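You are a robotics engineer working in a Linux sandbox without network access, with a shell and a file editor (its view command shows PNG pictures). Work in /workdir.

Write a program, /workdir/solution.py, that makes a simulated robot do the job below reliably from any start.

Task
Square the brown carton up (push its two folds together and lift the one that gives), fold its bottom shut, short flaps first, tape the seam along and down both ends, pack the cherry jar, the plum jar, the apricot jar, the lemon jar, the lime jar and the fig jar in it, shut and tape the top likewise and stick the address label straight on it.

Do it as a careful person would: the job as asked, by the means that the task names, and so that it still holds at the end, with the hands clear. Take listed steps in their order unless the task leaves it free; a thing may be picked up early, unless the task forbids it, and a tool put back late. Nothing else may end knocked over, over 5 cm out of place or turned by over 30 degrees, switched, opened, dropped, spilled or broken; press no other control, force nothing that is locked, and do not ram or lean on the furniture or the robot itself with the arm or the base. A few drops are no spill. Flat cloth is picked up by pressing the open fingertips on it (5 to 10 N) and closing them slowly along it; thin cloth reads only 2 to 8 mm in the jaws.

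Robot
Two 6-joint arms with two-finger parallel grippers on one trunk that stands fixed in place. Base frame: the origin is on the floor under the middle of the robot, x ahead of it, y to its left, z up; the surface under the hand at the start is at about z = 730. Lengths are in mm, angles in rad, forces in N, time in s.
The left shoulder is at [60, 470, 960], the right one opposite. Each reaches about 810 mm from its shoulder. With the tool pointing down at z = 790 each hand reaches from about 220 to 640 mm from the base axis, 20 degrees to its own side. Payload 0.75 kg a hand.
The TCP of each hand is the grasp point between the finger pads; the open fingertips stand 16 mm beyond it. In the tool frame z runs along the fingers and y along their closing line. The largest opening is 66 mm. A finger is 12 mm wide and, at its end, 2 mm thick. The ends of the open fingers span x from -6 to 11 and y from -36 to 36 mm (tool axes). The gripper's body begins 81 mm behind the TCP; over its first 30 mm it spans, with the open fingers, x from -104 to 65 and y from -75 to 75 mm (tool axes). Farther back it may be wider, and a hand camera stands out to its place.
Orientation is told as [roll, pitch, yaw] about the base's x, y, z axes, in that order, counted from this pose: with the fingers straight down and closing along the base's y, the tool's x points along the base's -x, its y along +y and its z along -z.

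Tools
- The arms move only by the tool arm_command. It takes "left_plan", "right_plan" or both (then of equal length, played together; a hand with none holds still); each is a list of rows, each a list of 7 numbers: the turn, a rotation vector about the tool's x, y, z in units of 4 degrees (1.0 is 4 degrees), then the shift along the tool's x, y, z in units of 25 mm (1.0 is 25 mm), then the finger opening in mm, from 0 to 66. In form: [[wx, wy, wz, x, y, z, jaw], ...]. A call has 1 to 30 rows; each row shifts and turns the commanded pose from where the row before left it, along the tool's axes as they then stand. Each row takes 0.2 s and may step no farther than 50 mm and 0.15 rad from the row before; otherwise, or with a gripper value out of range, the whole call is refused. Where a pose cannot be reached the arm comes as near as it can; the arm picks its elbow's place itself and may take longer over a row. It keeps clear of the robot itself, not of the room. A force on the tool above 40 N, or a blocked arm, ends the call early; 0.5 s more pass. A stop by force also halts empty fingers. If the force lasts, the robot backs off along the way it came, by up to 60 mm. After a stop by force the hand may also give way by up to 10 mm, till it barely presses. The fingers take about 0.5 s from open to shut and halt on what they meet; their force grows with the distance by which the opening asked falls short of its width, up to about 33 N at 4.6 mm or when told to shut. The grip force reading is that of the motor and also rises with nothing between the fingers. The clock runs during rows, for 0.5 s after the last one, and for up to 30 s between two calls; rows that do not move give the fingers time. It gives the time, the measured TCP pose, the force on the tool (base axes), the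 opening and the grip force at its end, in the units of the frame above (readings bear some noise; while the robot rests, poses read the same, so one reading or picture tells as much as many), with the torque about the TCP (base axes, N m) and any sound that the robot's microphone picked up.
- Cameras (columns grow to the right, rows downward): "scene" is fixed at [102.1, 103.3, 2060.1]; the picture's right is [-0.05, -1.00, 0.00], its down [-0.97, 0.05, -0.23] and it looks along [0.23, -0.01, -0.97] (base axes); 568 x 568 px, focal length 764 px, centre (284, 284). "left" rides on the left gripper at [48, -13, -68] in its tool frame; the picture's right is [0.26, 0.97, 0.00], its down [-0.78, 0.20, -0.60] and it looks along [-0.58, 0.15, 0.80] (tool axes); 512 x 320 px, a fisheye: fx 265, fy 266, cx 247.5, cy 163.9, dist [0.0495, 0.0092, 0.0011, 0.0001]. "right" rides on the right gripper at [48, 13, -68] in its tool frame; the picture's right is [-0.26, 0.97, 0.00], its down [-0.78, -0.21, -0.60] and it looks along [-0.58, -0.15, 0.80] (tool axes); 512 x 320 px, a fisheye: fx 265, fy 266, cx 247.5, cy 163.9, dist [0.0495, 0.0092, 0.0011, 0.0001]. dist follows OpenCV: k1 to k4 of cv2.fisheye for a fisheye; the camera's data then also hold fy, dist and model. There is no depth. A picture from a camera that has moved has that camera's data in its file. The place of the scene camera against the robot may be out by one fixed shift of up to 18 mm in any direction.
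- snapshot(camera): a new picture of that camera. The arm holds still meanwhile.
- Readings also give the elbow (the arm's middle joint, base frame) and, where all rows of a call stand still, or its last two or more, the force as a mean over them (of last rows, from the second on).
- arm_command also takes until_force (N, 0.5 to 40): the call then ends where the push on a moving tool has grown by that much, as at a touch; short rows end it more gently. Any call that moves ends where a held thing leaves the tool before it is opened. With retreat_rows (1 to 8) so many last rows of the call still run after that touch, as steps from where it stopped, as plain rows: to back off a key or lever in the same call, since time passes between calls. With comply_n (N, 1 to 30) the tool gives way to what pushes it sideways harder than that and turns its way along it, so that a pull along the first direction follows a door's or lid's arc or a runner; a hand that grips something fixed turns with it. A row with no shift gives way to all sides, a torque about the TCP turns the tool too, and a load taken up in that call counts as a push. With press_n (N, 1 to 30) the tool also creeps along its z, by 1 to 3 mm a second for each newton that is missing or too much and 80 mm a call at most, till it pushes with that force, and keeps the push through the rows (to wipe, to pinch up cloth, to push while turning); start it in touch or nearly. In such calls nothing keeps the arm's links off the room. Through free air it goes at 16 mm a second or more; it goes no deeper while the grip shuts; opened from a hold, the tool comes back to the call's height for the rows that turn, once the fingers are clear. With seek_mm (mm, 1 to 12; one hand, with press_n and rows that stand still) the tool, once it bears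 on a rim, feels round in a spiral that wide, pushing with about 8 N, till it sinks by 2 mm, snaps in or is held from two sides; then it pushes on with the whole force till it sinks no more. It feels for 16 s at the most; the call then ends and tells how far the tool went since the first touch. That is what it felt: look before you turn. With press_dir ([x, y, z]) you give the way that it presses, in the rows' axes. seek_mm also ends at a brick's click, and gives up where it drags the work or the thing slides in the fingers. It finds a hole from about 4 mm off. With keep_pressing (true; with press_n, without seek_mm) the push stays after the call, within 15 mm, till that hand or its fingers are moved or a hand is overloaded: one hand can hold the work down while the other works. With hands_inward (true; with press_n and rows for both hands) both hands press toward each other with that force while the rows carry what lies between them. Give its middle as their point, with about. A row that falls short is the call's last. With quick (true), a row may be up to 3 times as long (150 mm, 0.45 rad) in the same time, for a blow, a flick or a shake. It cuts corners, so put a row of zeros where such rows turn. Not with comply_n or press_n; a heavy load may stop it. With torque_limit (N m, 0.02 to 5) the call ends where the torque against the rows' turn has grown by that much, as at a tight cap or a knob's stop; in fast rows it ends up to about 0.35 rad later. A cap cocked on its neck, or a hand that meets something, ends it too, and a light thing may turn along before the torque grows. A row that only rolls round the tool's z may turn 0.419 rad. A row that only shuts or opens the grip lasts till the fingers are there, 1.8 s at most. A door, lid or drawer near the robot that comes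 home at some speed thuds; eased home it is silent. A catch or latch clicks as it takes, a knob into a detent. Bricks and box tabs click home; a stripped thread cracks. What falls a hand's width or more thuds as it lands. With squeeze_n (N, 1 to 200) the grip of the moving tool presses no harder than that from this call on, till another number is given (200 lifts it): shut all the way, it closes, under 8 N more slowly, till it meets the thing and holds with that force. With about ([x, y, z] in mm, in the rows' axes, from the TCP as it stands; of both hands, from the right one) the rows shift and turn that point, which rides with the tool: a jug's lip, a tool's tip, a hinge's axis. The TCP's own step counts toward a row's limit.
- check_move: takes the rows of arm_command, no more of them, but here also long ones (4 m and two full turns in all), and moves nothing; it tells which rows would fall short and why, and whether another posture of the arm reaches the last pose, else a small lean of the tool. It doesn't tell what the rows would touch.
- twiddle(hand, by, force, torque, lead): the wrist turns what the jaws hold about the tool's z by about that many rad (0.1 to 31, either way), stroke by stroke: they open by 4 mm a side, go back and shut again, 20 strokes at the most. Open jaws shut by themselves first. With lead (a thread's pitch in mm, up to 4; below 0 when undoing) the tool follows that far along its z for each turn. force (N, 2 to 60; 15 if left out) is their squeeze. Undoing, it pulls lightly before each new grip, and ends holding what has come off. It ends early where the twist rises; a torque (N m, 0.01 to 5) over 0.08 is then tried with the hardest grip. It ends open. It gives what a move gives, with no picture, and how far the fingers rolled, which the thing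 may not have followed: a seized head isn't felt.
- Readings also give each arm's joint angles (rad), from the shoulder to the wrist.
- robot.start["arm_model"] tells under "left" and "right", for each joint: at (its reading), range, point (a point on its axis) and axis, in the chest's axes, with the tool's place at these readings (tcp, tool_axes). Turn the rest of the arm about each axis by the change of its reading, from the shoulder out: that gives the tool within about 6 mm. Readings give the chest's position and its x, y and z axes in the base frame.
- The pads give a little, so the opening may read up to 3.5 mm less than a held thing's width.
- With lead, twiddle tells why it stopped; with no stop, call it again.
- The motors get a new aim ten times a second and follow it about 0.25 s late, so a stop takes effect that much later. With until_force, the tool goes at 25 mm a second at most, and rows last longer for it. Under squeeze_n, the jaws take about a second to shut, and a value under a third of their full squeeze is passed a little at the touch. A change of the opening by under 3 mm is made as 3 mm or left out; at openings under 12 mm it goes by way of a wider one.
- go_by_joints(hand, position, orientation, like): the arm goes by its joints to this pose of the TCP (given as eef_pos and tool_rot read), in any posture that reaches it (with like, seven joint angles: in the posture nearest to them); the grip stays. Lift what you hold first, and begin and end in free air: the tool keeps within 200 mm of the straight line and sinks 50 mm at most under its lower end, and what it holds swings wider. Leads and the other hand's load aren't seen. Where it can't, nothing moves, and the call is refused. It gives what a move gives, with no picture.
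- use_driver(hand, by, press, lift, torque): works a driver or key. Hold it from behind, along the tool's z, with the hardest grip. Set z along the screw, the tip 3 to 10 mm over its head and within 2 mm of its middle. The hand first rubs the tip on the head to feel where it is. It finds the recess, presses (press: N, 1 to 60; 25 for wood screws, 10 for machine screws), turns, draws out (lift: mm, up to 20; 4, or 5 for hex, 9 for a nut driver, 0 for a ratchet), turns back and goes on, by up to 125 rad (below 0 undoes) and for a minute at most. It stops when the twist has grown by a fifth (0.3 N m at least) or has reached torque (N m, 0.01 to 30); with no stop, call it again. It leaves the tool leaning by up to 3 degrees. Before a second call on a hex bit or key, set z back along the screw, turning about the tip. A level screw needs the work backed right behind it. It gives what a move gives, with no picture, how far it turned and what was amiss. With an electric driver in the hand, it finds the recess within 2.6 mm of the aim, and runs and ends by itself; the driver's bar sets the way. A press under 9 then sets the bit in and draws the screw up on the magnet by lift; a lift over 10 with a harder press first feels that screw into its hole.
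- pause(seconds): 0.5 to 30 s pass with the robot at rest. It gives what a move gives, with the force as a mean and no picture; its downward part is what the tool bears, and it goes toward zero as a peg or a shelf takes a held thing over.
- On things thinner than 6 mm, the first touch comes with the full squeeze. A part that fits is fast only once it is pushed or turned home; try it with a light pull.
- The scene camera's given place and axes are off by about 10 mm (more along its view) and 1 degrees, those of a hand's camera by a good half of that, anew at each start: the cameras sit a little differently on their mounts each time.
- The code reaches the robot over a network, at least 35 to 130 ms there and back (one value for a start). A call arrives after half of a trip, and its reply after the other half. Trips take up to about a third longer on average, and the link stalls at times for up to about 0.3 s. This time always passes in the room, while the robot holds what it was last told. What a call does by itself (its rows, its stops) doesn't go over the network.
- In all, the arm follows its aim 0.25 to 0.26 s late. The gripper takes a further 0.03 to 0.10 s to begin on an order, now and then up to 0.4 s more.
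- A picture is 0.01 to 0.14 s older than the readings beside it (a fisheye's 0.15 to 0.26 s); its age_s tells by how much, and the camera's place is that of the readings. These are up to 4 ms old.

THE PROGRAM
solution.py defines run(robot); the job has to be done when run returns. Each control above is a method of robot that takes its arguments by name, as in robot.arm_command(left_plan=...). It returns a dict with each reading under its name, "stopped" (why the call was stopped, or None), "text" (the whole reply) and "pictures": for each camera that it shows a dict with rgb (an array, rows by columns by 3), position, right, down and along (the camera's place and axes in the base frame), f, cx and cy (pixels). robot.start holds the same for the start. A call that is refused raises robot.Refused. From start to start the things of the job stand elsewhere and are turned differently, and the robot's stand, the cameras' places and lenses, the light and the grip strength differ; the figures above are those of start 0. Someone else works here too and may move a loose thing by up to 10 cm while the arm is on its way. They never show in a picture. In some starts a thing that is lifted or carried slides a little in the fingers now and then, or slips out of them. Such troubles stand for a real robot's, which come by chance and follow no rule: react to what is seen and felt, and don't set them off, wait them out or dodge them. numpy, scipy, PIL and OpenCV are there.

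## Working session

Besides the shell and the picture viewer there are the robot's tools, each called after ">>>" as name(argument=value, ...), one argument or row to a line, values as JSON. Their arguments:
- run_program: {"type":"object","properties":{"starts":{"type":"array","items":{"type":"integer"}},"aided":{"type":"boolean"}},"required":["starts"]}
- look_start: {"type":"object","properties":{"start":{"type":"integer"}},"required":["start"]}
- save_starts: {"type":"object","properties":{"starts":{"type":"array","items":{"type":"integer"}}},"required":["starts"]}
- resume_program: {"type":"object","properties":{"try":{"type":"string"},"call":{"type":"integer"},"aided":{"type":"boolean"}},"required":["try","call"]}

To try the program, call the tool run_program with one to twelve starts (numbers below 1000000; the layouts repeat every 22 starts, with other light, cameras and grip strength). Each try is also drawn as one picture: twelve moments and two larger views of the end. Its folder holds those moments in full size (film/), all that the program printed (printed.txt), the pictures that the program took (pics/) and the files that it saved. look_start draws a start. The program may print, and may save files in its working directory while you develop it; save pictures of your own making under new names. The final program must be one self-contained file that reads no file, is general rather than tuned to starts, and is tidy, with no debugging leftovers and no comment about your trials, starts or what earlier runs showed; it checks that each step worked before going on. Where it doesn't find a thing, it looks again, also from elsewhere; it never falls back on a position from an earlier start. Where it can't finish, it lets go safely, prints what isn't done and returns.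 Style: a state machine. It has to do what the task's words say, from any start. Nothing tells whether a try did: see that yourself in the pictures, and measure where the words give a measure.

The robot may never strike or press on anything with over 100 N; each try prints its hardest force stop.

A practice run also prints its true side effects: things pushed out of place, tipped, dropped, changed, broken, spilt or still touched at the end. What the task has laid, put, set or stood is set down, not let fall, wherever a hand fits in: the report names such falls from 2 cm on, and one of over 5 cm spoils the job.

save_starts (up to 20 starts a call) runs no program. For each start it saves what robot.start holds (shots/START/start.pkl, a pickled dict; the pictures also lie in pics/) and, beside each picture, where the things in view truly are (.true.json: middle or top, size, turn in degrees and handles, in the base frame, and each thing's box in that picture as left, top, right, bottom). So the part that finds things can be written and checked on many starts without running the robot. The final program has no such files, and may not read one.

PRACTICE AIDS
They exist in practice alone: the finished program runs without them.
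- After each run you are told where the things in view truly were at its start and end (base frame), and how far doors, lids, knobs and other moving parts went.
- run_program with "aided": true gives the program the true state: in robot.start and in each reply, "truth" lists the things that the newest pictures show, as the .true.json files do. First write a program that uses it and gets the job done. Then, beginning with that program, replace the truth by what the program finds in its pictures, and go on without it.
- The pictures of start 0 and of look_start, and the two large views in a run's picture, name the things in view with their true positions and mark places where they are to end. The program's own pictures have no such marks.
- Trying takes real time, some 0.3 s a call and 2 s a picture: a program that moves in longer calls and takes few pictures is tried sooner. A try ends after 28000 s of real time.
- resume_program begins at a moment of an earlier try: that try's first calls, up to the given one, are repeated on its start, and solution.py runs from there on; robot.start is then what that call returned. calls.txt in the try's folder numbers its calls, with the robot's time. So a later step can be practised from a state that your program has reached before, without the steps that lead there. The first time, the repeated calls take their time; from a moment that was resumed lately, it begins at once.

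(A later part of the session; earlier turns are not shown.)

```bash
cd /workdir && ls src dev && wc -l src/*.py && cat src/a_core.py
```

```text
dev:
box.py
calfit.py
crop.py
dbg.py
design.py
dry.py
dry_stubs.py
dryall.sh
e1.py
e10.py
e11.py
e12.py
e13.py
e14.py
e15.py
e16.py
e17.py
e18.py
e19.py
e2.py
e20.py
e21.py
e22.py
e23.py
e24.py
e25.py
e26.py
e3.py
e4.py
e5.py
e6.py
e7.py
e8.py
e9.py
env.py
f1.py
f2.py
fric.py
g1.py
g2.py
g3.py
g4.py
g5.py
g6.py
g7.py
g8.py
gun.py
harness.py
l1.py
layouts.py
lg.sh
lib.py
lidcols.pkl
mk.py
mk.sh
q1.py
q2.py
s1.py
s2.py
s3.py
s4.py
s5.py
s6.py
s7.py
s8.py
s9.py
scan.py
sheet.py
show.py
stiff.py
t_a.py
t_cal.py
t_cal2.py
t_fing.py
t_fit.py
t_flip.py
t_gun.py
t_gun2.py
t_label.py
t_lids.py
t_mod.py
t_pack.py
t_plan.py
tools.py
tp.py
x1.py
x10.py
x11.py
x2.py
x3.py
x4.py
x5.py
x6.py
x7.py
x8.py
x9.py

src:
a_core.py
b_jars.py
c_fit.py
c_travel.py
d_carton.py
e_gun.py
e_label.py
f_job.py
   486 src/a_core.py
   184 src/b_jars.py
    79 src/c_fit.py
   189 src/c_travel.py
   164 src/d_carton.py
   104 src/e_gun.py
    81 src/e_label.py
   990 src/f_job.py
  2277 total
"""Set up a flat carton, tape its bottom, pack six jars, tape its top and label it.

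Lengths are in mm and in the base frame; poses are 4 x 4 matrices.
"""
import math
import re
from collections import Counter
from contextlib import suppress
from functools import cached_property
from itertools import product

import cv2
import numpy as np
from scipy.optimize import least_squares
from scipy.sparse.csgraph import dijkstra

# ---------------------------------------------------------------- geometry

TABLE = 730.0
X, Y, Z = np.eye(3)
DOWN = np.diag([-1.0, 1.0, -1.0])
SIDE = {'left': 1.0, 'right': -1.0}
NO_PUSH = np.zeros(3)


def vec(*values):
    return np.array(values, float)


def unit(v):
    return np.asarray(v, float) / np.linalg.norm(v)


def cross(a, b):
    return vec(a[1] * b[2] - a[2] * b[1], a[2] * b[0] - a[0] * b[2], a[0] * b[1] - a[1] * b[0])


def sin(deg):
    return math.sin(math.radians(deg))


def cos(deg):
    return math.cos(math.radians(deg))


def wrap(deg, period=360.0):
    return (deg + period / 2) % period - period / 2


def heading(v):
    return math.degrees(math.atan2(v[1], v[0]))


def level(deg):
    return vec(cos(deg), sin(deg), 0)


def spin(w):
    """The rotation matrix of a rotation vector."""
    return cv2.Rodrigues(np.array(w, float))[0]


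def turn(axis, deg):
    return spin(unit(axis) * math.radians(deg))


def rotvec(R):
    w = vec(R[2, 1] - R[1, 2], R[0, 2] - R[2, 0], R[1, 0] - R[0, 1]) / 2
    s, c = np.linalg.norm(w), (np.trace(R) - 1) / 2
    if s < 1e-6:
        return w if c > 0 else cv2.Rodrigues(np.array(R))[0].ravel()
    return w * math.atan2(s, c) / s


def pose(p, R=np.eye(3)):
    T = np.eye(4)
    T[:3, :3], T[:3, 3] = R, p
    return T


def inv(T):
    return pose(-T[:3, :3].T @ T[:3, 3], T[:3, :3].T)


def apply(T, p):
    return np.asarray(p, float) @ T[:3, :3].T + T[:3, 3]


def shifted(T, d):
    return pose(T[:3, 3] + d, T[:3, :3])


def backed(T, mm):
    """The tool pose drawn back along its fingers."""
    return shifted(T, -mm * T[:3, 2])


def about(p, axis, deg):
    R = turn(axis, deg)
    return pose(np.asarray(p) - R @ p, R)


def aim(z, y):
    """Tool axes with the fingers along z, closing as nearly as may be along y."""
    z = unit(z)
    y = unit(np.asarray(y, float) - z * np.dot(y, z))
    return np.column_stack([cross(y, z), y, z])


def leaning(d, deg):
    """The direction that leans from straight down toward the level direction d."""
    return unit(d) * sin(deg) - Z * cos(deg)


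def tip(p, R):
    """The tool pose that has its fingertips at p."""
    return pose(np.asarray(p, float) - 16 * R[:, 2], R)


def blend(A, B, t):
    return pose(A[:3, 3] + t * (B[:3, 3] - A[:3, 3]), A[:3, :3] @ spin(t * rotvec(A[:3, :3].T @ B[:3, :3])))


def apart(A, B):
    """Distance and angle (degrees) between two poses."""
    return np.linalg.norm(A[:3, 3] - B[:3, 3]), math.degrees(np.linalg.norm(rotvec(A[:3, :3].T @ B[:3, :3])))


def steps(A, B, mm, deg):
    distance, angle = apart(A, B)
    return max(1, math.ceil(max(distance / mm, angle / deg) - 1e-6))


def between(A, B, n):
    return [blend(A, B, (i + 1) / n) for i in range(n)]


class Trouble(Exception):
    """A step did not work out."""


class OutOfReach(Trouble):
    """An arm cannot do what was planned; nothing has moved."""


class Stopped(Trouble):
    """A move was cut short."""


# ---------------------------------------------------------------- kinematics

RANGE = np.array([[-3.054, 3.054], [-1.815, 1.221], [0.35, 3.106], [-3.054, 3.054], [-1.832, 2.199], [-3.054, 3.054]])
UPPER_ARM, FOREARM, HAND, ELBOW_BEND = 305.94, 300.0, 200.0, 0.1974
PLAY = np.radians([0.22, 1.05, 0.52, 0.17, 0.26, 0.24])  # friction lets a joint trail its aim by this much
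SAG = np.radians([0, 0.3, 0.1, 0, 0, 0])
STIFFNESS = vec(200, 185, 400, 65, 250, 30)  # N m / rad


def shoulder(side):
    return vec(60, 470 * SIDE[side], 960)


def roll_z(a):
    c, s = math.cos(a), math.sin(a)
    return np.array([[c, -s, 0], [s, c, 0], [0, 0, 1]])


def pitch_y(a):
    c, s = math.cos(a), math.sin(a)
    return np.array([[c, 0, s], [0, 1, 0], [-s, 0, c]])


def chain(side, q):
    """The tool pose, and a point and the direction of each joint's axis."""
    s, base = -SIDE[side], shoulder(side)
    waist = roll_z(s * q[0])
    elbow = base + waist @ pitch_y(q[1] + ELBOW_BEND)[:, 2] * UPPER_ARM
    fore = waist @ pitch_y(q[1] + q[2]) @ roll_z(s * q[3])
    wrist = elbow + fore[:, 2] * FOREARM
    R = fore @ pitch_y(q[4]) @ roll_z(s * q[5])
    axes = [s * Z, waist[:, 1], waist[:, 1], s * fore[:, 2], fore[:, 1], s * R[:, 2]]
    return pose(wrist + R[:, 2] * HAND, R), np.array([base, base, elbow, wrist, wrist, wrist]), np.array(axes)


def forward(side, q):
    return chain(side, q)[0]


def jacobian(side, q):
    """How the TCP shifts (m) and turns with each joint."""
    T, points, axes = chain(side, q)
    return np.vstack([np.cross(axes, T[:3, 3] - points).T / 1000, axes.T])


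def postures(side, T):
    """The two sets of joint angles that give the pose; none if it is too far."""
    s = -SIDE[side]
    w = T[:3, 3] - HAND * T[:3, 2] - shoulder(side)
    d = np.linalg.norm(w)
    if not 20 < d < UPPER_ARM + FOREARM - 0.01:
        return []
    waist = math.atan2(w[1], w[0])
    lift = math.atan2(math.hypot(w[0], w[1]), w[2]) - math.acos((UPPER_ARM ** 2 + d ** 2 - FOREARM ** 2) / (2 * UPPER_ARM * d))
    bend = math.pi - math.acos((UPPER_ARM ** 2 + FOREARM ** 2 - d ** 2) / (2 * UPPER_ARM * FOREARM))
    M = (roll_z(waist) @ pitch_y(lift + bend)).T @ T[:3, :3]
    return [vec(s * waist, lift - ELBOW_BEND, bend + ELBOW_BEND, s * math.atan2(k * M[1, 2], k * M[0, 2]),
                k * math.acos(min(1, max(-1, M[2, 2]))), s * math.atan2(k * M[2, 1], -k * M[2, 0])) for k in (1, -1)]


def nearest_posture(side, T, q):
    options = postures(side, T)
    for option in options:
        option[[3, 5]] += 2 * math.pi * np.round((q - option)[[3, 5]] / (2 * math.pi))
    return min(options, key=lambda option: np.abs(option - q).sum(), default=None)


def wrist_bend(a, b):
    """On the step between two postures: the least bend of the wrist, and how much the hand swings about it."""
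    first, last = (q[4] * vec(math.cos(q[3]), math.sin(q[3])) for q in (a, b))
    swing = last - first
    return np.linalg.norm(first + swing * np.clip(-first @ swing / (swing @ swing + 1e-12), 0, 1)), np.linalg.norm(swing)


def hasty(a, b):
    """Whether the step between two postures is too long for one row; a nearly straight wrist needs very short ones."""
    bend, swing = wrist_bend(a, b)
    return np.abs(a - b).max() > 0.3 or bend < 0.13 and swing > 0.015


def margin(side, q):
    """Room (rad) to the joints' ends and, in like measure, before the left elbow swings out to the room's wall."""
    if q is None:
        return -1.0
    outward = -math.sin(q[0]) * math.sin(q[1] + ELBOW_BEND) * UPPER_ARM if side == 'left' and q[0] > 0 else 0
    return min(np.min(q - RANGE[:, 0]), np.min(RANGE[:, 1] - q), (60 - outward) / 100)


# ---------------------------------------------------------------- pictures

def _mount(position, right, down):
    z = unit(cross(right, down))
    return pose(position, aim(z, down))


MOUNT = {'left': _mount([47.6, -12.6, -67.3], [0.26, 0.97, 0], [-0.78, 0.2, -0.6]),
         'right': _mount([47.6, 12.6, -68.9], [-0.26, 0.97, 0], [-0.78, -0.21, -0.6])}


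def viewpoint(side, target, direction, distance, right):
    """The tool pose from which the hand's camera looks at the target."""
    z = unit(direction)
    return pose(np.asarray(target) - distance * z, aim(z, cross(z, right))) @ inv(MOUNT[side])


class Picture:
    def __init__(self, camera, data):
        self.camera, self.rgb = camera, np.ascontiguousarray(data['rgb'], np.uint8)
        self.fisheye = data.get('model') == 'fisheye'
        self.T = self.told = pose(data['position'], aim(data['along'], data['down']))
        self.focal, self.centre = vec(data['f'], data.get('fy', data['f'])), vec(data['cx'], data['cy'])
        self.dist = np.asarray(data.get('dist', [0] * 4), float)

    def project(self, points, T=None):
        T = self.T if T is None else T
        p = (np.asarray(points, float) - T[:3, 3]) @ T[:3, :3]
        if not self.fisheye:
            return self.centre + self.focal * p[..., :2] / np.maximum(p[..., 2:], 1.0)
        r = np.maximum(np.hypot(p[..., 0], p[..., 1]), 1e-9)
        angle = np.arctan2(r, p[..., 2])
        return self.centre + self.focal * p[..., :2] * (angle * np.polyval([*self.dist[::-1], 1], angle ** 2) / r)[..., None]

    def shows(self, pixels, border=2):
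        return np.all((pixels >= border) & (pixels <= np.array(self.rgb.shape[1::-1]) - 1 - border), axis=-1)


def sample(image, pixels, border=cv2.BORDER_REPLICATE):
    """An image's values at a two-dimensional array of pixel places."""
    return cv2.remap(image, *np.moveaxis(np.float32(pixels), -1, 0).copy(), cv2.INTER_LINEAR, borderMode=border)


# ---------------------------------------------------------------- the arms

class Arm:
    """What is known of one arm. Its angles are the true ones: the readings plus an offset."""

    def __init__(self, side, reading):
        self.side, self.offset, self.mount = side, np.zeros(6), np.eye(4)
        self.jaw = reading[side + '_finger_gap']
        self.read(reading)
        self.restart()

    def read(self, reading):
        roll, pitch, yaw = reading[self.side + '_tool_rot']
        self.told = pose(reading[self.side + '_eef_pos'], roll_z(yaw) @ pitch_y(pitch) @ spin(X * roll) @ DOWN)
        self.angles = np.delete(reading[self.side + '_joint angles'], 2)
        self.gap, self.force = reading[self.side + '_finger_gap'], vec(*reading[self.side + '_force'])

    def restart(self):
        """Take the present pose as the commanded one."""
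        self.sent, self.goal = self.told, self.q
        self.way, self.trim, self.push, self.bearing = np.zeros(6), np.zeros(6), np.zeros(3), np.zeros(3)

    @property
    def q(self):
        return self.angles + self.offset

    @property
    def at(self):
        return self.corrected(self.told, self.angles)

    @property
    def aimed(self):
        return forward(self.side, self.goal)

    def corrected(self, told, angles):
        return told @ inv(forward(self.side, angles)) @ forward(self.side, angles + self.offset)

    def follow_wrist(self):
        """A wrist that came near straight may have gone on bent the other way."""
        if np.abs(self.goal - self.q).max() > 1.5:
            self.goal, self.trim = nearest_posture(self.side, self.aimed, self.q), np.zeros(6)

    def note_way(self, change):
        self.way = np.clip(self.way + change / np.maximum(0.004, PLAY / 4), -1, 1)

    def command_for(self, q, push):
        """The pose to send so that the joints come to q and the tool's bearing point pushes with that force."""
        self.note_way(q - self.goal)
        self.goal = q
        lever = forward(self.side, q)[:3, :3] @ self.bearing / 1000
        strain = jacobian(self.side, q).T @ np.append(push, cross(lever, push)) / STIFFNESS
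        return forward(self.side, q - self.offset + self.trim + PLAY * self.way - SAG + strain)


class Rig:
    """Moves the two arms to true poses, and takes pictures with true camera places."""

    def __init__(self, robot):
        self.robot, self.reading = robot, robot.start
        self.arms = {side: Arm(side, robot.start) for side in SIDE}
        self.scene_shift = np.eye(4)
        self.heard, self.still = Counter(), True
        self.unsure = set()  # the arms whose commanded pose is known only roughly, since a stop

    def __getitem__(self, side):
        return self.arms[side]

    def call(self, name, **arguments):
        try:
            self.reading = getattr(self.robot, name)(**arguments)
        except self.robot.Refused as refusal:
            raise Trouble(f'{name} was refused: {refusal}') from refusal
        self.still = name == 'pause' or self.still and name == 'snapshot'
        if 'left_eef_pos' in self.reading:
            for arm in self.arms.values():
                arm.read(self.reading)
        self.heard.update({sound for sound in ('rip', 'snap') for line in self.reading['text'].split('\n')
                           if line.startswith('heard') and sound in line})
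        return self.reading

    def picture(self, camera):
        if not self.still and camera != 'scene':
            self.call('pause', seconds=0.5)
        picture = Picture(camera, self.call('snapshot', camera=camera)['pictures'][camera])
        picture.angles = None if camera == 'scene' else self[camera].angles
        self.place(picture)
        return picture

    def place(self, picture):
        if picture.camera == 'scene':
            picture.T = picture.told @ self.scene_shift
        else:
            arm = self[picture.camera]
            picture.T = forward(arm.side, picture.angles + arm.offset) @ MOUNT[arm.side] @ arm.mount

    def move(self, mm=40.0, deg=7.0, jaw=None, push=None, hold=0, **paths):
        """Take one hand or both in straight lines through poses, at mm and deg a row at the most."""
        paths = {side: [path] if isinstance(path, np.ndarray) else list(path) for side, path in paths.items()}
        legs = max(map(len, paths.values()))
        poses = {side: [self[side].aimed] for side in paths}
        for leg in range(legs):
            ends = {side: path[min(leg, len(path) - 1)] for side, path in paths.items()}
            n = max(steps(poses[side][-1], ends[side], mm, deg) for side in paths)
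            for side in paths:
                poses[side] += between(poses[side][-1], ends[side], n)
        tracks, row = {side: [self[side].goal] for side in paths}, 1
        while row < len(poses[side]):
            ahead = {side: nearest_posture(side, poses[side][row], tracks[side][-1]) for side in paths}
            for side, q in ahead.items():
                if q is None or margin(side, q - self[side].offset) < 0.02:
                    raise OutOfReach(f'the {side} hand cannot reach {np.round(poses[side][row][:3, 3])}')
            if any(hasty(tracks[side][-1], q) and steps(*poses[side][row - 1:row + 1], 1, 0.3) > 1 for side, q in ahead.items()):
                for P in poses.values():
                    P.insert(row, blend(P[row - 1], P[row], 0.5))
                continue
            tracks, row = {side: tracks[side] + [q] for side, q in ahead.items()}, row + 1
        self.play({side: track[1:] for side, track in tracks.items()}, jaw, push, hold)

    def play(self, tracks, jaw=None, push=None, hold=0):
        """Go through equally long lists of postures; the push changes evenly on the way."""
        poses = {}
        for side, track in tracks.items():
            arm = self[side]
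            pushes = np.linspace(arm.push, self.pick(push, side, arm.push), len(track) + 1)[1:]
            poses[side] = [arm.command_for(q, force) for q, force in zip(track, pushes)]
            poses[side] += poses[side][-1:] * hold
            arm.push, arm.jaw = pushes[-1], self.pick(jaw, side, arm.jaw)
        ahead = [dict(zip(poses, stop)) for stop in zip(*poses.values())]
        while ahead:
            ahead = self.send(ahead)
        for side in tracks:
            self[side].follow_wrist()

    def send(self, stops):
        """Make one call's worth of the way through the stops, each a pose for every hand that moves. Gives the stops that are left."""
        rows = [{side: self[side].sent for side in stops[0]}]
        for stop in stops:
            n = max(steps(rows[-1][side], T, 49, 8.5) for side, T in stop.items())
            rows += [{side: blend(rows[-1][side], T, (i + 1) / n) for side, T in stop.items()} for i in range(n)]
        plans = {side + '_plan': [self.row(side, A[side], B[side]) for A, B in zip(rows, rows[1:31])] for side in stops[0]}
        unsure, self.unsure = self.unsure, set(SIDE)
        reply = self.call('arm_command', **plans)
        if not reply['stopped'] and 'short by' not in reply['text']:
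            self.unsure = unsure
            for side, T in rows[:31][-1].items():
                self[side].sent = T
            return rows[31:]
        slid = re.search(r'row (\d+) \((left|right) hand\): the held thing left', reply['stopped'] or '')
        if slid and self[slid[2]].jaw > 0:  # a flap has slid between fingers that were not meant to hold it
            for side in (*stops[0], slid[2]):
                self[side].sent = self[side].told
            return rows[int(slid[1]):]
        for side in stops[0]:
            self[side].restart()
        raise Stopped(f"a move was cut short: {reply['stopped'] or 'out of reach'}")

    def row(self, side, A, B):
        D = inv(A) @ B
        return np.round([*np.degrees(rotvec(D[:3, :3])) / 4, *D[:3, 3] / 25, self[side].jaw], 6).tolist()

    @staticmethod
    def pick(value, side, default):
        value = value.get(side) if isinstance(value, dict) else value
        return default if value is None else value

    def grip(self, side, jaw, hold=0):
        self.play({side: [self[side].goal]}, jaw, None, hold)

    def settle(self, *sides, within=1.5):
        """In free air, trim the commands till the hands are where they are meant to be."""
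        for _ in range(3):
            off = [side for side in sides if apart(self[side].at, self[side].aimed)[0] > within]
            if not off:
                return
            for side in off:
                arm = self[side]
                wanted, now = arm.aimed, arm.at
                miss = np.append((wanted - now)[:3, 3] / 1000, rotvec(wanted[:3, :3] @ now[:3, :3].T))
                error = np.clip(np.linalg.lstsq(jacobian(side, arm.goal), miss, rcond=0.03)[0], -0.05, 0.05)
                error[np.abs(error) < 0.0015] = 0
                arm.trim = arm.trim + error
                arm.way = np.where(error == 0, arm.way, np.sign(error))
            self.play({side: [self[side].goal] for side in off})

    def touch_down(self, *sides, reach=7):
        """Creep on downward, in steps, till each hand sinks no more. Gives how far below its present aim each one rests."""
        start, met = {side: self[side].aimed[2, 3] for side in sides}, {}
        for _ in range(reach):
            before = {side: self[side].at[2, 3] for side in sides if side not in met}
            self.move(**{side: shifted(self[side].aimed, -3 * Z) for side in before}, hold=1)
            for side, height in before.items():
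                now = self[side].at[2, 3]
                if height - now < 1.2 and now - self[side].aimed[2, 3] > 2:
                    met[side] = start[side] - now
            if len(met) == len(sides):
                return [met[side] for side in sides]
        raise Trouble('nothing was felt under the hand')

    def go_by_joints(self, side, q):
        arm = self[side]
        T = forward(side, q - arm.offset)
        R = T[:3, :3] @ DOWN
        self.call('go_by_joints', hand=side, position=T[:3, 3].tolist(), like=np.insert(q - arm.offset, 2, 0).tolist(),
                  orientation=[math.atan2(R[2, 1], R[2, 2]), -math.asin(np.clip(R[2, 0], -1, 1)), math.atan2(R[1, 0], R[0, 0])])
        arm.restart()
        self.unsure.discard(side)
```

```bash
cd /workdir && cat src/b_jars.py src/c_fit.py
```

```text
# ---------------------------------------------------------------- finding the jars

JARS = ('cherry', 'plum', 'apricot', 'lemon', 'lime', 'fig')
LID_COLOURS = {'cherry': (0.72, 0.13, 0.16), 'plum': (0.40, 0.20, 0.55), 'apricot': (0.95, 0.48, 0.14),
               'lemon': (0.92, 0.78, 0.16), 'lime': (0.30, 0.58, 0.20), 'fig': (0.40, 0.25, 0.19)}
JAR_RADIUS, LID_RADIUS, JAR_HEIGHT = 24.0, 23.0, 46.0
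LID_LEVEL = TABLE + JAR_HEIGHT


def balanced(picture):
    """The picture with the table's colour made 1, 1, 1."""
    if not hasattr(picture, 'white'):
        rgb = picture.rgb[::4, ::4].reshape(-1, 3).astype(float) + 1
        pale = rgb[rgb.min(1) > 0.72 * rgb.max(1)]
        pale = pale if len(pale) > 100 else rgb
        picture.white = np.median(pale[pale.sum(1) >= np.percentile(pale.sum(1), 70)], axis=0)
    return (picture.rgb / picture.white).astype(np.float32)


def plan_view(picture, low, high, z, step):
    """The picture as it lies on a level: its colours, where it shows anything, and the points."""
    xs, ys = np.meshgrid(np.arange(low[0], high[0], step), np.arange(low[1], high[1], step), indexing='ij')
    points = np.stack([xs, ys, np.full(xs.shape, z)], -1)
    pixels = picture.project(points)
    sight = points - picture.T[:3, 3]
    steep = -sight[..., 2] > 0.42 * np.linalg.norm(sight, axis=-1)
    return sample(balanced(picture), pixels), picture.shows(pixels) & steep, points


def lid_candidates(picture, low, high, z):
    """Places where an even, coloured disc of a lid's size stands out from all that is round it."""
    step = 2.0
    colours, shown, points = plan_view(picture, low, high, z, step)
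    image = np.log(cv2.GaussianBlur(colours, (0, 0), 0.8) + 0.08)
    disc = cv2.circle(np.zeros((19, 19), np.float32), (9, 9), 9, 1.0, -1)
    disc /= disc.sum()
    mean = cv2.filter2D(image, -1, disc)
    spread = np.sqrt(np.maximum(cv2.filter2D(image * image, -1, disc) - mean * mean, 0).sum(-1))
    contrast = [np.linalg.norm(np.roll(image, np.round(14 * level(a)[:2]).astype(int), (0, 1)) - mean, axis=-1)
                for a in range(0, 360, 20)]
    score = np.percentile(contrast, 15, axis=0) / (spread + 0.04) * shown * (np.ptp(mean, axis=-1) > 0.06)
    peaks = (score == cv2.dilate(score, np.ones((15, 15), np.uint8))) & (score > 1.0)
    return points[peaks][np.argsort(-score[peaks])[:14]]


def trace_lid(picture, centre):
    """Fit the lid's rim near a guess; its near half may not show against the jar. Gives its middle and its colour, or None."""
    image = balanced(picture)
    angles = np.radians(np.arange(0, 360, 9))
    ways = np.stack([np.cos(angles), np.sin(angles), 0 * angles], -1)
    terms = np.stack([np.cos(angles), np.sin(angles), 1 + 0 * angles, np.cos(2 * angles), np.sin(2 * angles)], -1)
    radii, far = np.arange(12, 34, 0.5), ways @ unit(centre - picture.T[:3, 3]) > -0.1
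    for _ in range(3):
        pixels = picture.project(centre + ways[:, None] * radii[:, None])
        profile = sample(image, pixels)
        inner = sum(np.roll(profile[:, :8].mean(1, keepdims=True), k, 0) for k in (-1, 0, 1)) / 3
        change = np.linalg.norm(profile - inner, axis=-1) / (np.linalg.norm(inner, axis=-1) + 1e-3)
        slope = cv2.GaussianBlur(np.gradient(change, axis=1), (7, 1), 1.0)
        onset = radii[np.argmax(slope / (0.12 + change) * np.exp(-0.5 * ((radii - LID_RADIUS) / 7) ** 2), axis=1), None]
        slope = np.where(np.abs(radii - onset - 1) <= 3, slope, 0)
        peak = np.maximum(slope - 0.6 * slope.max(1, keepdims=True), 1e-9)
        rim = peak @ radii / peak.sum(1) - LID_RADIUS
        seen = picture.shows(pixels[:, 24]) & (slope.max(1) > 0.006)
        weight = trust = seen * np.minimum(slope.max(1) / 0.03, 1)
        for _ in range(6):
            normal = terms.T * weight @ terms + np.diag([0.01, 0.01, 0.5, 3, 3])
            fit = np.linalg.solve(normal, terms.T * weight @ rim)
            miss = rim - terms @ fit
            weight = trust / (1 + (miss / 0.8) ** 2)
        centre = centre + vec(fit[0], fit[1], 0)
    good = seen & (np.abs(miss) < 1.3)
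    if max(good.mean(), good[far].mean() - 0.1) > 0.72 and abs(fit[2]) < 3.5 and np.hypot(*fit[:2]) < 2:
        return centre, np.median(profile[:, :6].reshape(-1, 3), axis=0)
    return None


def lid_misfit(colour, name):
    """How badly a colour fits that of a jar's lid, in any light and under any glare; under 1 it fits."""
    parts = np.column_stack([LID_COLOURS[name], np.ones(3)])
    light, glare = np.clip(np.linalg.lstsq(parts, colour, rcond=None)[0], (0.15, -0.05), (1.5, 0.75))
    miss = np.linalg.norm(parts @ (light, glare) - colour) / (np.ptp(colour) + 0.1) + 0.06 * abs(math.log(light))
    return miss / 0.27 if np.ptp(colour) > 0.04 else 9.0


def lid_name(colour):
    return min(JARS, key=lambda name: lid_misfit(colour, name))


def find_lids(picture, low=(170, -380), high=(760, 480), z=LID_LEVEL):
    """The lids that a picture shows, as (middle, colour)."""
    found = []
    for guess in lid_candidates(picture, low, high, z):
        lid = trace_lid(picture, guess)
        if lid and lid_misfit(lid[1], lid_name(lid[1])) < 1 and all(np.linalg.norm(lid[0] - other) > 20 for other, _ in found):
            found.append(lid)
    return found


def bare_spots(picture):
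    """Places on the table, at the level of a lid, where the picture shows room for a jar."""
    colours, shown, points = plan_view(picture, (190, -350), (700, 430), TABLE, 5.0)
    pale = shown & (colours.min(2) > 0.5) & (np.ptp(colours, axis=2) < 0.14)
    even = cv2.morphologyEx(np.log(colours.mean(2) + 0.1), cv2.MORPH_GRADIENT, np.ones((2, 2))) < 0.12
    room = [5 * cv2.distanceTransform(np.pad(mask, 1).astype(np.uint8), cv2.DIST_L2, 5)[1:-1:3, 1:-1:3] for mask in (pale, even)]
    return points[::3, ::3][(room[0] > 44) & (room[1] > 30)] + JAR_HEIGHT * Z


# ---------------------------------------------------------------- calibration

JOINT_DOUBT = np.radians([1.5, 0.5, 0.7, 4.0, 0.7, 5.0])
MOUNT_DOUBT = vec(5, 5, 12, 0.008, 0.008, 0.008)
SCENE_DOUBT = vec(14, 14, 24, 0.016, 0.016, 0.016)
FINGER_CORNERS = {'left': np.array([[8, -35, 16], [8, 32.5, 16]]), 'right': np.array([[8, -32.5, 16], [8, 35, 16]])}


def finger_corners(pictures):
    """The pixels of the open fingers' far corners. The fingers are what stays dark in all of a hand's pictures."""
    light = np.max([balanced(picture).max(2) for picture in pictures], axis=0)
    light = cv2.resize(cv2.GaussianBlur(light, (0, 0), 0.7), None, fx=4, fy=4, interpolation=cv2.INTER_LINEAR)
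    dark = cv2.morphologyEx((light < 0.6 * np.median(light[:600, 700:1300])).astype(np.uint8), cv2.MORPH_OPEN, np.ones((3, 3)))
    _, parts = cv2.connectedComponents(dark)
    corners = []
    for root, outward in ((parts[720:, 40:360], vec(0.6, -0.8)), (parts[720:, 1680:2000], vec(-0.6, -0.8))):
        if not root.any():
            raise Trouble('the fingers do not show in the hand camera')
        pixels = (np.argwhere(parts == np.bincount(root[root > 0]).argmax())[:, ::-1] + 0.5) / 4 - 0.5
        reach = pixels @ outward
        corners.append(pixels[reach > reach.max() - 1.5].mean(0))
    return np.array(corners)


def adjust(rig, sightings, corners, jars, noise):
    """Fit the joints' offsets, the cameras' mounts and the jars' places to (picture, jar, pixel) sightings."""
    names = list(jars)
    pictures = list(dict.fromkeys(picture for picture, _, _ in sightings))
    doubt = np.concatenate([JOINT_DOUBT, MOUNT_DOUBT] * 2 + [SCENE_DOUBT, np.full(2 * len(names), 60.0)])

    def misses(x):
        v = x * doubt
        for arm, part in zip(rig.arms.values(), v[:24].reshape(2, 12)):
            arm.offset, arm.mount = part[:6], pose(part[6:9], spin(part[9:]))
        rig.scene_shift = pose(v[24:27], spin(v[27:30]))
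        for picture in pictures:
            rig.place(picture)
        places = {name: jars[name] + (*shift, 0) for name, shift in zip(names, v[30:].reshape(-1, 2))}
        miss = [picture.project(places[name]) - pixel for picture, name, pixel in sightings]
        for picture, pixels in corners:
            side = picture.camera
            miss += list((picture.project(FINGER_CORNERS[side], MOUNT[side] @ rig[side].mount) - pixels) / 5)
        return np.array(miss), places

    def residuals(x, scale):
        miss = misses(x)[0] / scale
        size = np.linalg.norm(miss, axis=1, keepdims=True) + 1e-9
        return np.concatenate([(miss * np.sqrt(4 * np.log1p(size ** 2 / 4)) / size).ravel(), x])

    x = np.zeros(len(doubt))
    for scale in (8 * noise, 3 * noise, noise):
        x = least_squares(residuals, x, args=(scale,), max_nfev=15, ftol=1e-4).x
    miss, places = misses(x)
    return places, np.linalg.norm(miss, axis=1)


def calibrate(rig, pictures):
    """Learn the errors of both arms and of all cameras from the lids in many pictures. Gives the jars' places."""
    seen = [(picture, lid_name(colour), middle) for picture in pictures for middle, colour in find_lids(picture)]
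    jars = {name: np.median([middle for _, other, middle in seen if other == name], axis=0)
            for name in JARS if sum(other == name for _, other, _ in seen) >= 2}
    if len(jars) < 4:
        raise Trouble('too few jars in view to calibrate the arms')
    by_hand = [[picture for picture in pictures if picture.camera == side] for side in SIDE]
    corners = [(views[0], finger_corners(views)) for views in by_hand]
    jars, _ = adjust(rig, [(p, name, p.project(middle)) for p, name, middle in seen if name in jars], corners, jars, 1.0)
    for picture in pictures:
        rig.place(picture)
    lids = [(picture, name, trace_lid(picture, jars[name])) for picture in pictures for name in jars]
    sightings = [(picture, name, picture.project(lid[0])) for picture, name, lid in lids if lid]
    jars, miss = adjust(rig, sightings, corners, jars, 0.6)
    for side in SIDE:
        if sum(m < 1.5 and picture.camera == side for m, (picture, _, _) in zip(miss, sightings)) < 10:
            raise Trouble(f'too few sightings to calibrate the {side} arm')
    return jars


# ---------------------------------------------------------------- fitting shapes to pictures

CORNERS = np.array([(a, b, c) for a in (-1, 1) for b in (-1, 1) for c in (-1, 1)], float)
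CIRCLE = np.array([level(a) for a in range(0, 360, 10)])
BALL = np.array([level(a) * cos(b) + Z * sin(b) for a in range(0, 360, 45) for b in (-90, -45, 0, 45, 90)])
JAR_SHAPE = np.vstack([(JAR_RADIUS + 3) * CIRCLE + z * Z for z in (2, -JAR_HEIGHT)])


def warmth(colours):
    red, _, blue = np.moveaxis(colours, -1, 0)
    return (red - blue) / (red + blue + 0.03)


def is_brown(colours):
    """From -1 to 1, how surely each pixel shows card. A dark one may show something in front of it."""
    sure = np.clip(np.minimum(warmth(colours) - 0.15, 0.62 - warmth(colours)) / 0.06, -1, 1)
    return np.maximum(sure, -np.clip(colours.mean(2) * 2.5 - 0.4, 0.15, 1)).astype(np.float32)


class View:
    """The part of a picture round a point, as a pinhole camera with so many mm to a pixel there would see it."""

    def __init__(self, picture, centre, reach, scale):
        self.origin, self.half = picture.T[:3, 3], round(reach / scale)
        self.R, self.focal = aim(centre - self.origin, picture.T[:3, 1]), np.linalg.norm(centre - self.origin) / scale
        rays = np.stack(np.meshgrid(*[np.arange(-self.half, self.half + 1.0)] * 2, [self.focal]), -1)[:, :, 0]
        pixels = picture.project(self.origin + rays @ self.R.T)
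        self.shown = picture.shows(pixels)
        self.colours = cv2.GaussianBlur(sample(balanced(picture), pixels), (0, 0), 0.8)
        light = np.sqrt(self.colours.mean(2)) * self.shown
        self.slopes = [np.minimum(np.abs(np.diff(light, axis=axis)) / scale, 0.04) / 0.04 - 0.15 for axis in (0, 1)]
        self.scale = scale

    def project(self, points):
        p = (points - self.origin) @ self.R
        return self.half + self.focal * p[:, :2] / np.maximum(p[:, 2:], 5)

    def draw(self, solids):
        """An image that holds the number, from 1 on, of the last of the convex solids that covers each pixel."""
        image = np.zeros(self.shown.shape, np.uint8)
        for number, points in enumerate(solids, 1):
            cv2.fillConvexPoly(image, cv2.convexHull(np.round(16 * self.project(points)).astype(np.int32)), number, shift=4)
        return image

    def outline(self, points):
        """Points along the outline of a convex solid, and the outward direction at each of them in the view."""
        pixels = self.project(points)
        hull = cv2.convexHull(pixels.astype(np.float32), returnPoints=False).ravel()
        along, outward = [], []
        for a, b in zip(hull, np.roll(hull, -1)):
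            length = np.linalg.norm(pixels[b] - pixels[a])
            n = min(int(length / 5 + 0.7), 80)
            along += [points[a] + (points[b] - points[a]) * (k + 0.5) / n for k in range(n)]
            outward += [(pixels[b] - pixels[a])[::-1] * (1, -1) / length] * n
        return np.reshape(along, (-1, 3)), np.reshape(outward, (-1, 2))

    def edge_support(self, image):
        """How much of the drawing's outlines, in mm, lies on edges in the picture."""
        return (self.slopes[0][image[1:] != image[:-1]].sum() + self.slopes[1][image[:, 1:] != image[:, :-1]].sum()) * self.scale

    def area_support(self, region, likeness):
        """The sum of the likeness over a region, in square mm."""
        return cv2.mean(likeness, region.view(np.uint8))[0] * np.count_nonzero(region) * self.scale ** 2


def climb(score, values, strides, sizes):
    """Search for the values with the best score, along each of the strides in turn and in ever shorter steps."""
    best = score(values)
    for size in sizes:
        for stride in strides:
            for step in (size * stride, -size * stride):
                start = best
                while (trial := max((score(values + k * step), k) for k in (1, 2)))[0] > best:
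                    best, values = trial[0], values + trial[1] * step
                if best > start:
                    break
    return values
```

```bash
cd /workdir && cat src/c_travel.py
```

```text
# ---------------------------------------------------------------- travel through free air

PARK = vec(0.55, -0.35, 1.93, 0, 1.56, 0)
# Balls that cover a hand: x, y, z in tool axes, and the radius.
HAND_BALLS = np.array([[2, -34, 8, 9], [2, 34, 8, 9], [-6, -42, -35, 20], [-6, 42, -35, 20], [-8, -58, -92, 22], [-8, 58, -92, 22],
                       [-8, 0, -105, 36], [47, 0, -84, 22], [-80, 0, -100, 30], [0, 0, -155, 45], [0, 0, -205, 45]], float)


class Block:
    """A box-shaped obstacle: its pose and its half sizes, and a radius by which it is larger all round."""

    def __init__(self, T, half, radius=0.0):
        self.into, self.half, self.radius = inv(T), np.asarray(half, float), radius

    def distance(self, points):
        out = np.abs(apply(self.into, points)) - self.half
        return np.linalg.norm(np.maximum(out, 0), axis=-1) + np.minimum(out.max(-1), 0) - self.radius


def is_clear(path, blocks, balls=HAND_BALLS):
    """Whether the hand keeps off the blocks in all of these poses."""
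    points = np.array([apply(T, balls[:, :3]) for T in path])
    return all(np.min(block.distance(points) - balls[:, 3]) > 4 for block in blocks)


TABLE_TOP = Block(pose([500, 0, 640]), [900, 900, 140])  # with the low things on it
STAND = Block(pose([0, 0, 740]), [172, 900, 98])
LEAFLET = Block(pose([790, 350, 800], turn(Y, 35)), [70, 330, 250])
WALL = Block(pose([500, 705, 1000]), [900, 100, 900])


def arm_balls(side, q, load=()):
    T, joints, _ = chain(side, q)
    balls = np.vstack([HAND_BALLS, *load])
    forearm = np.linspace(joints[2], joints[3], 4, endpoint=False)
    return np.vstack([apply(T, balls[:, :3]), forearm]), np.append(balls[:, 3], [42] * 4)


def other(side):
    return 'right' if side == 'left' else 'left'


class Traveller(Rig):
    """A rig that finds its own way between the places where it works."""

    def __init__(self, robot):
        super().__init__(robot)
        self.blocks, self.loads = {}, {side: () for side in SIDE}

    def clearance(self, side, q, beside=None):
        points, radii = arm_balls(side, q, self.loads[side])
        room = min(np.min(block.distance(points) - radii) for block in [TABLE_TOP, STAND, LEAFLET, WALL, *self.blocks.values()])
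        theirs, sizes = arm_balls(other(side), self[other(side)].goal if beside is None else beside, self.loads[other(side)])
        return min(room, np.min(np.linalg.norm(points[:, None] - theirs, axis=-1) - radii[:, None] - sizes))

    def ease(self, side, q, path):
        """The least margin from the joints' ends, a straight wrist and the furniture on the way from posture q through the poses."""
        worst = 0.35
        for A, B in zip(path[:1] + path, path):
            for T in between(A, B, steps(A, B, 40, 8)):
                last, q = q, nearest_posture(side, T, q)
                if q is None:
                    return -1.0
                points, radii = arm_balls(side, q - self[side].offset, self.loads[side])
                room = min(np.min(block.distance(points) - radii) for block in (STAND, LEAFLET))
                worst = min(worst, margin(side, q - self[side].offset), 2 * wrist_bend(last, q)[0] - 0.1, 0.1 + room / 100)
        return worst

    def best(self, side, path):
        return max((self.ease(side, q, path) for q in postures(side, path[0])), default=-1)

    def can(self, side, paths, least=0.25):
        return any(self.ease(side, q, path) > least for path in paths for q in postures(side, path[0])[:1])

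    def prefer(self, side, paths, least=0.16):
        """The first of the paths that the arm follows with ease; all of them if there is no such one."""
        return next(([path] for path in paths if self.can(side, [path], least)), paths)

    def entry(self, side, paths):
        """Of equally good paths, the one that the arm follows best, and the posture in which to begin it."""
        options = []
        for path in paths:
            for q in postures(side, path[0]):
                room = self.ease(side, q, path)
                if room > 0.04:
                    flipped = q[4] < 0.15
                    options.append((room * 8 - np.abs(q - PARK)[3:].sum() / 3 - 2 * flipped, q, path))
        if not options:
            raise OutOfReach(f'the {side} hand has no way to work at {np.round(paths[0][0][:3, 3])}')
        return max(options, key=lambda option: option[0])[1:]

    def vias(self, side, q):
        """Postures by which to leave posture q or to come to it: with the tool higher up, the shoulder lifted or the waist turned in."""
        T, vias = forward(side, q), [q - (0, 0.15, 0, 0, 0, 0), q - (0, 0.35, 0, 0, 0, 0), q - (min(q[0] - 0.7, 0), 0.35, 0, 0, 0, 0)]
        for height in (940, 1020, 1120):
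            options = [nearest_posture(side, shifted(T, max(height - T[2, 3], 30) * Z + toward), q)
                       for toward in (0 * Z, 70 * unit((shoulder(side) - T[:3, 3]) * (1, 1, 0)))]
            vias += [option for option in options if margin(side, option) > 0.08 and option[4] * q[4] > 0][:1]
        return vias

    def route(self, side, q):
        """The stops on the shortest way to a posture, where coming near to things counts as a long detour."""
        stops = np.array([self[side].goal, q, PARK, *self.vias(side, self[side].goal), *self.vias(side, q)])
        costs, checked = np.max(np.abs(stops[:, None] - stops) * (2, 2, 2, 1, 1, 1), axis=-1) + 0.1, set()
        while True:
            onward, way = dijkstra(costs, indices=1, return_predecessors=True)[1], [0]
            while way[-1] != 1:
                way.append(onward[way[-1]])
            fresh = {(min(leg), max(leg)) for leg in zip(way, way[1:])} - checked
            if not fresh:
                return list(stops[way[1:]])
            for a, b in fresh:
                postures_on_leg = np.linspace(stops[a], stops[b], int(5 * costs[a, b]) + 5)
                costs[[a, b], [b, a]] *= 1 + np.mean([max(20 - self.clearance(side, p), 0) ** 2 for p in postures_on_leg]) / 10
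            checked |= fresh

    def track(self, side, stops):
        """The postures, row by row, on the way through the stops."""
        track, pace = [self[side].goal], 0.65 if len(self.loads[side]) else 1.0
        for q in stops:
            n = max(steps(forward(side, track[-1]), forward(side, q), 42 * pace, 7.5 * pace), math.ceil(np.abs(q - track[-1]).max() / 0.2))
            track += list(np.linspace(track[-1], q, n + 1)[1:])
        return track[1:]

    def follow(self, side, stops, jaw):
        """Go through the stops. Rows cannot take the wrist through straight, so there it goes by its joints."""
        start, ahead = self[side].goal, []
        for stop in stops:
            if start[4] * stop[4] < 0:
                straight, bend = start + (stop - start) * start[4] / (start[4] - stop[4]), np.eye(6)[4] * np.sign(stop[4])
                self.play({side: self.track(side, ahead + [straight - 0.3 * bend])}, jaw, NO_PUSH)
                self.go_by_joints(side, straight + 0.3 * bend)
                ahead = []
            start, ahead = stop, ahead + [stop]
        self.play({side: self.track(side, ahead)}, jaw, NO_PUSH)

    def travel(self, jaw=None, **goals):
        """Bring one hand or both to postures, keeping clear of the room and of each other."""
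        if len(goals) == 2 and all(q[4] * self[side].goal[4] > 0 for side, q in goals.items()):
            tracks = {side: self.track(side, self.route(side, q)) for side, q in goals.items()}
            n = max(map(len, tracks.values()))
            tracks = {side: track + track[-1:] * (n - len(track)) for side, track in tracks.items()}
            apiece = min(self.clearance(side, q, PARK) for side in tracks for q in tracks[side])
            if min(self.clearance('left', a, b) for a, b in zip(tracks['left'], tracks['right'])) > min(15, apiece - 1):
                return self.play(tracks, jaw, NO_PUSH)
        for side in sorted(goals, key=lambda side: -self.clearance(side, goals[side])):
            self.follow(side, self.route(side, goals[side]), jaw)

    def begin(self, jaw=None, **choices):
        """Travel to the first pose of the best of each hand's paths. Gives the paths that were chosen."""
        chosen = {side: self.entry(side, paths) for side, paths in choices.items()}
        self.travel(jaw, **{side: q for side, (q, _) in chosen.items()})
        self.settle(*chosen)
        return [path for _, path in chosen.values()]

    def park(self, *sides):
        goals = {side: PARK for side in sides or SIDE if np.abs(self[side].goal - PARK).max() > 0.05}
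        if goals:
            self.travel(**goals)
        for side in sorted(self.unsure.intersection(goals)):
            self.go_by_joints(side, PARK)

    def peek(self, target, distance=360):
        """Pictures of a place from those of the empty hands that can have it in view above their open fingers."""
        goals = dict.fromkeys(SIDE, PARK)
        for side in SIDE:
            toward = unit((target - shoulder(side)) * (1, 1, 0))
            views = [pose(target - far * leaning(toward, tilt), aim(leaning(toward, tilt - 21), cross(Z, toward)))
                     for far in (distance, 0.8 * distance) for tilt in (32, 44, 20, 56, 8, 68, -5)]
            goals[side] = next((q for T in views for q in postures(side, T)[:1]
                                if self.ease(side, q, [T]) > 0.15 and self.clearance(side, q, goals[other(side)]) > 25), PARK)
        self.travel(66, **goals)
        return [self.picture(side) for side in SIDE if goals[side] is not PARK]

    def back_off(self, side, away):
        """Draw a hand away from whatever it touches, and then up, as far as it goes with ease."""
        arm = self[side]
        home = unit((shoulder(side) - arm.aimed[:3, 3]) * (1, 1, 0))
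        firsts = [shifted(arm.aimed, share * away + inward * home) for share, inward in ((1, 0), (0.6, 0), (0.6, 15), (0.3, 25))]
        paths = [[first, shifted(first, rise * Z + inward * home)] for first in firsts for rise in (100, 50, 10) for inward in (0, 35)]
        with suppress(OutOfReach, Stopped):
            self.move(**{side: max(paths, key=lambda path: min(self.ease(side, arm.goal, path), 0.06))}, mm=15)


def either_roll(path):
    """A path, and the same with the fingers changing places."""
    return [list(path), [T @ pose(0 * Z, turn(Z, 180)) for T in path]]
```

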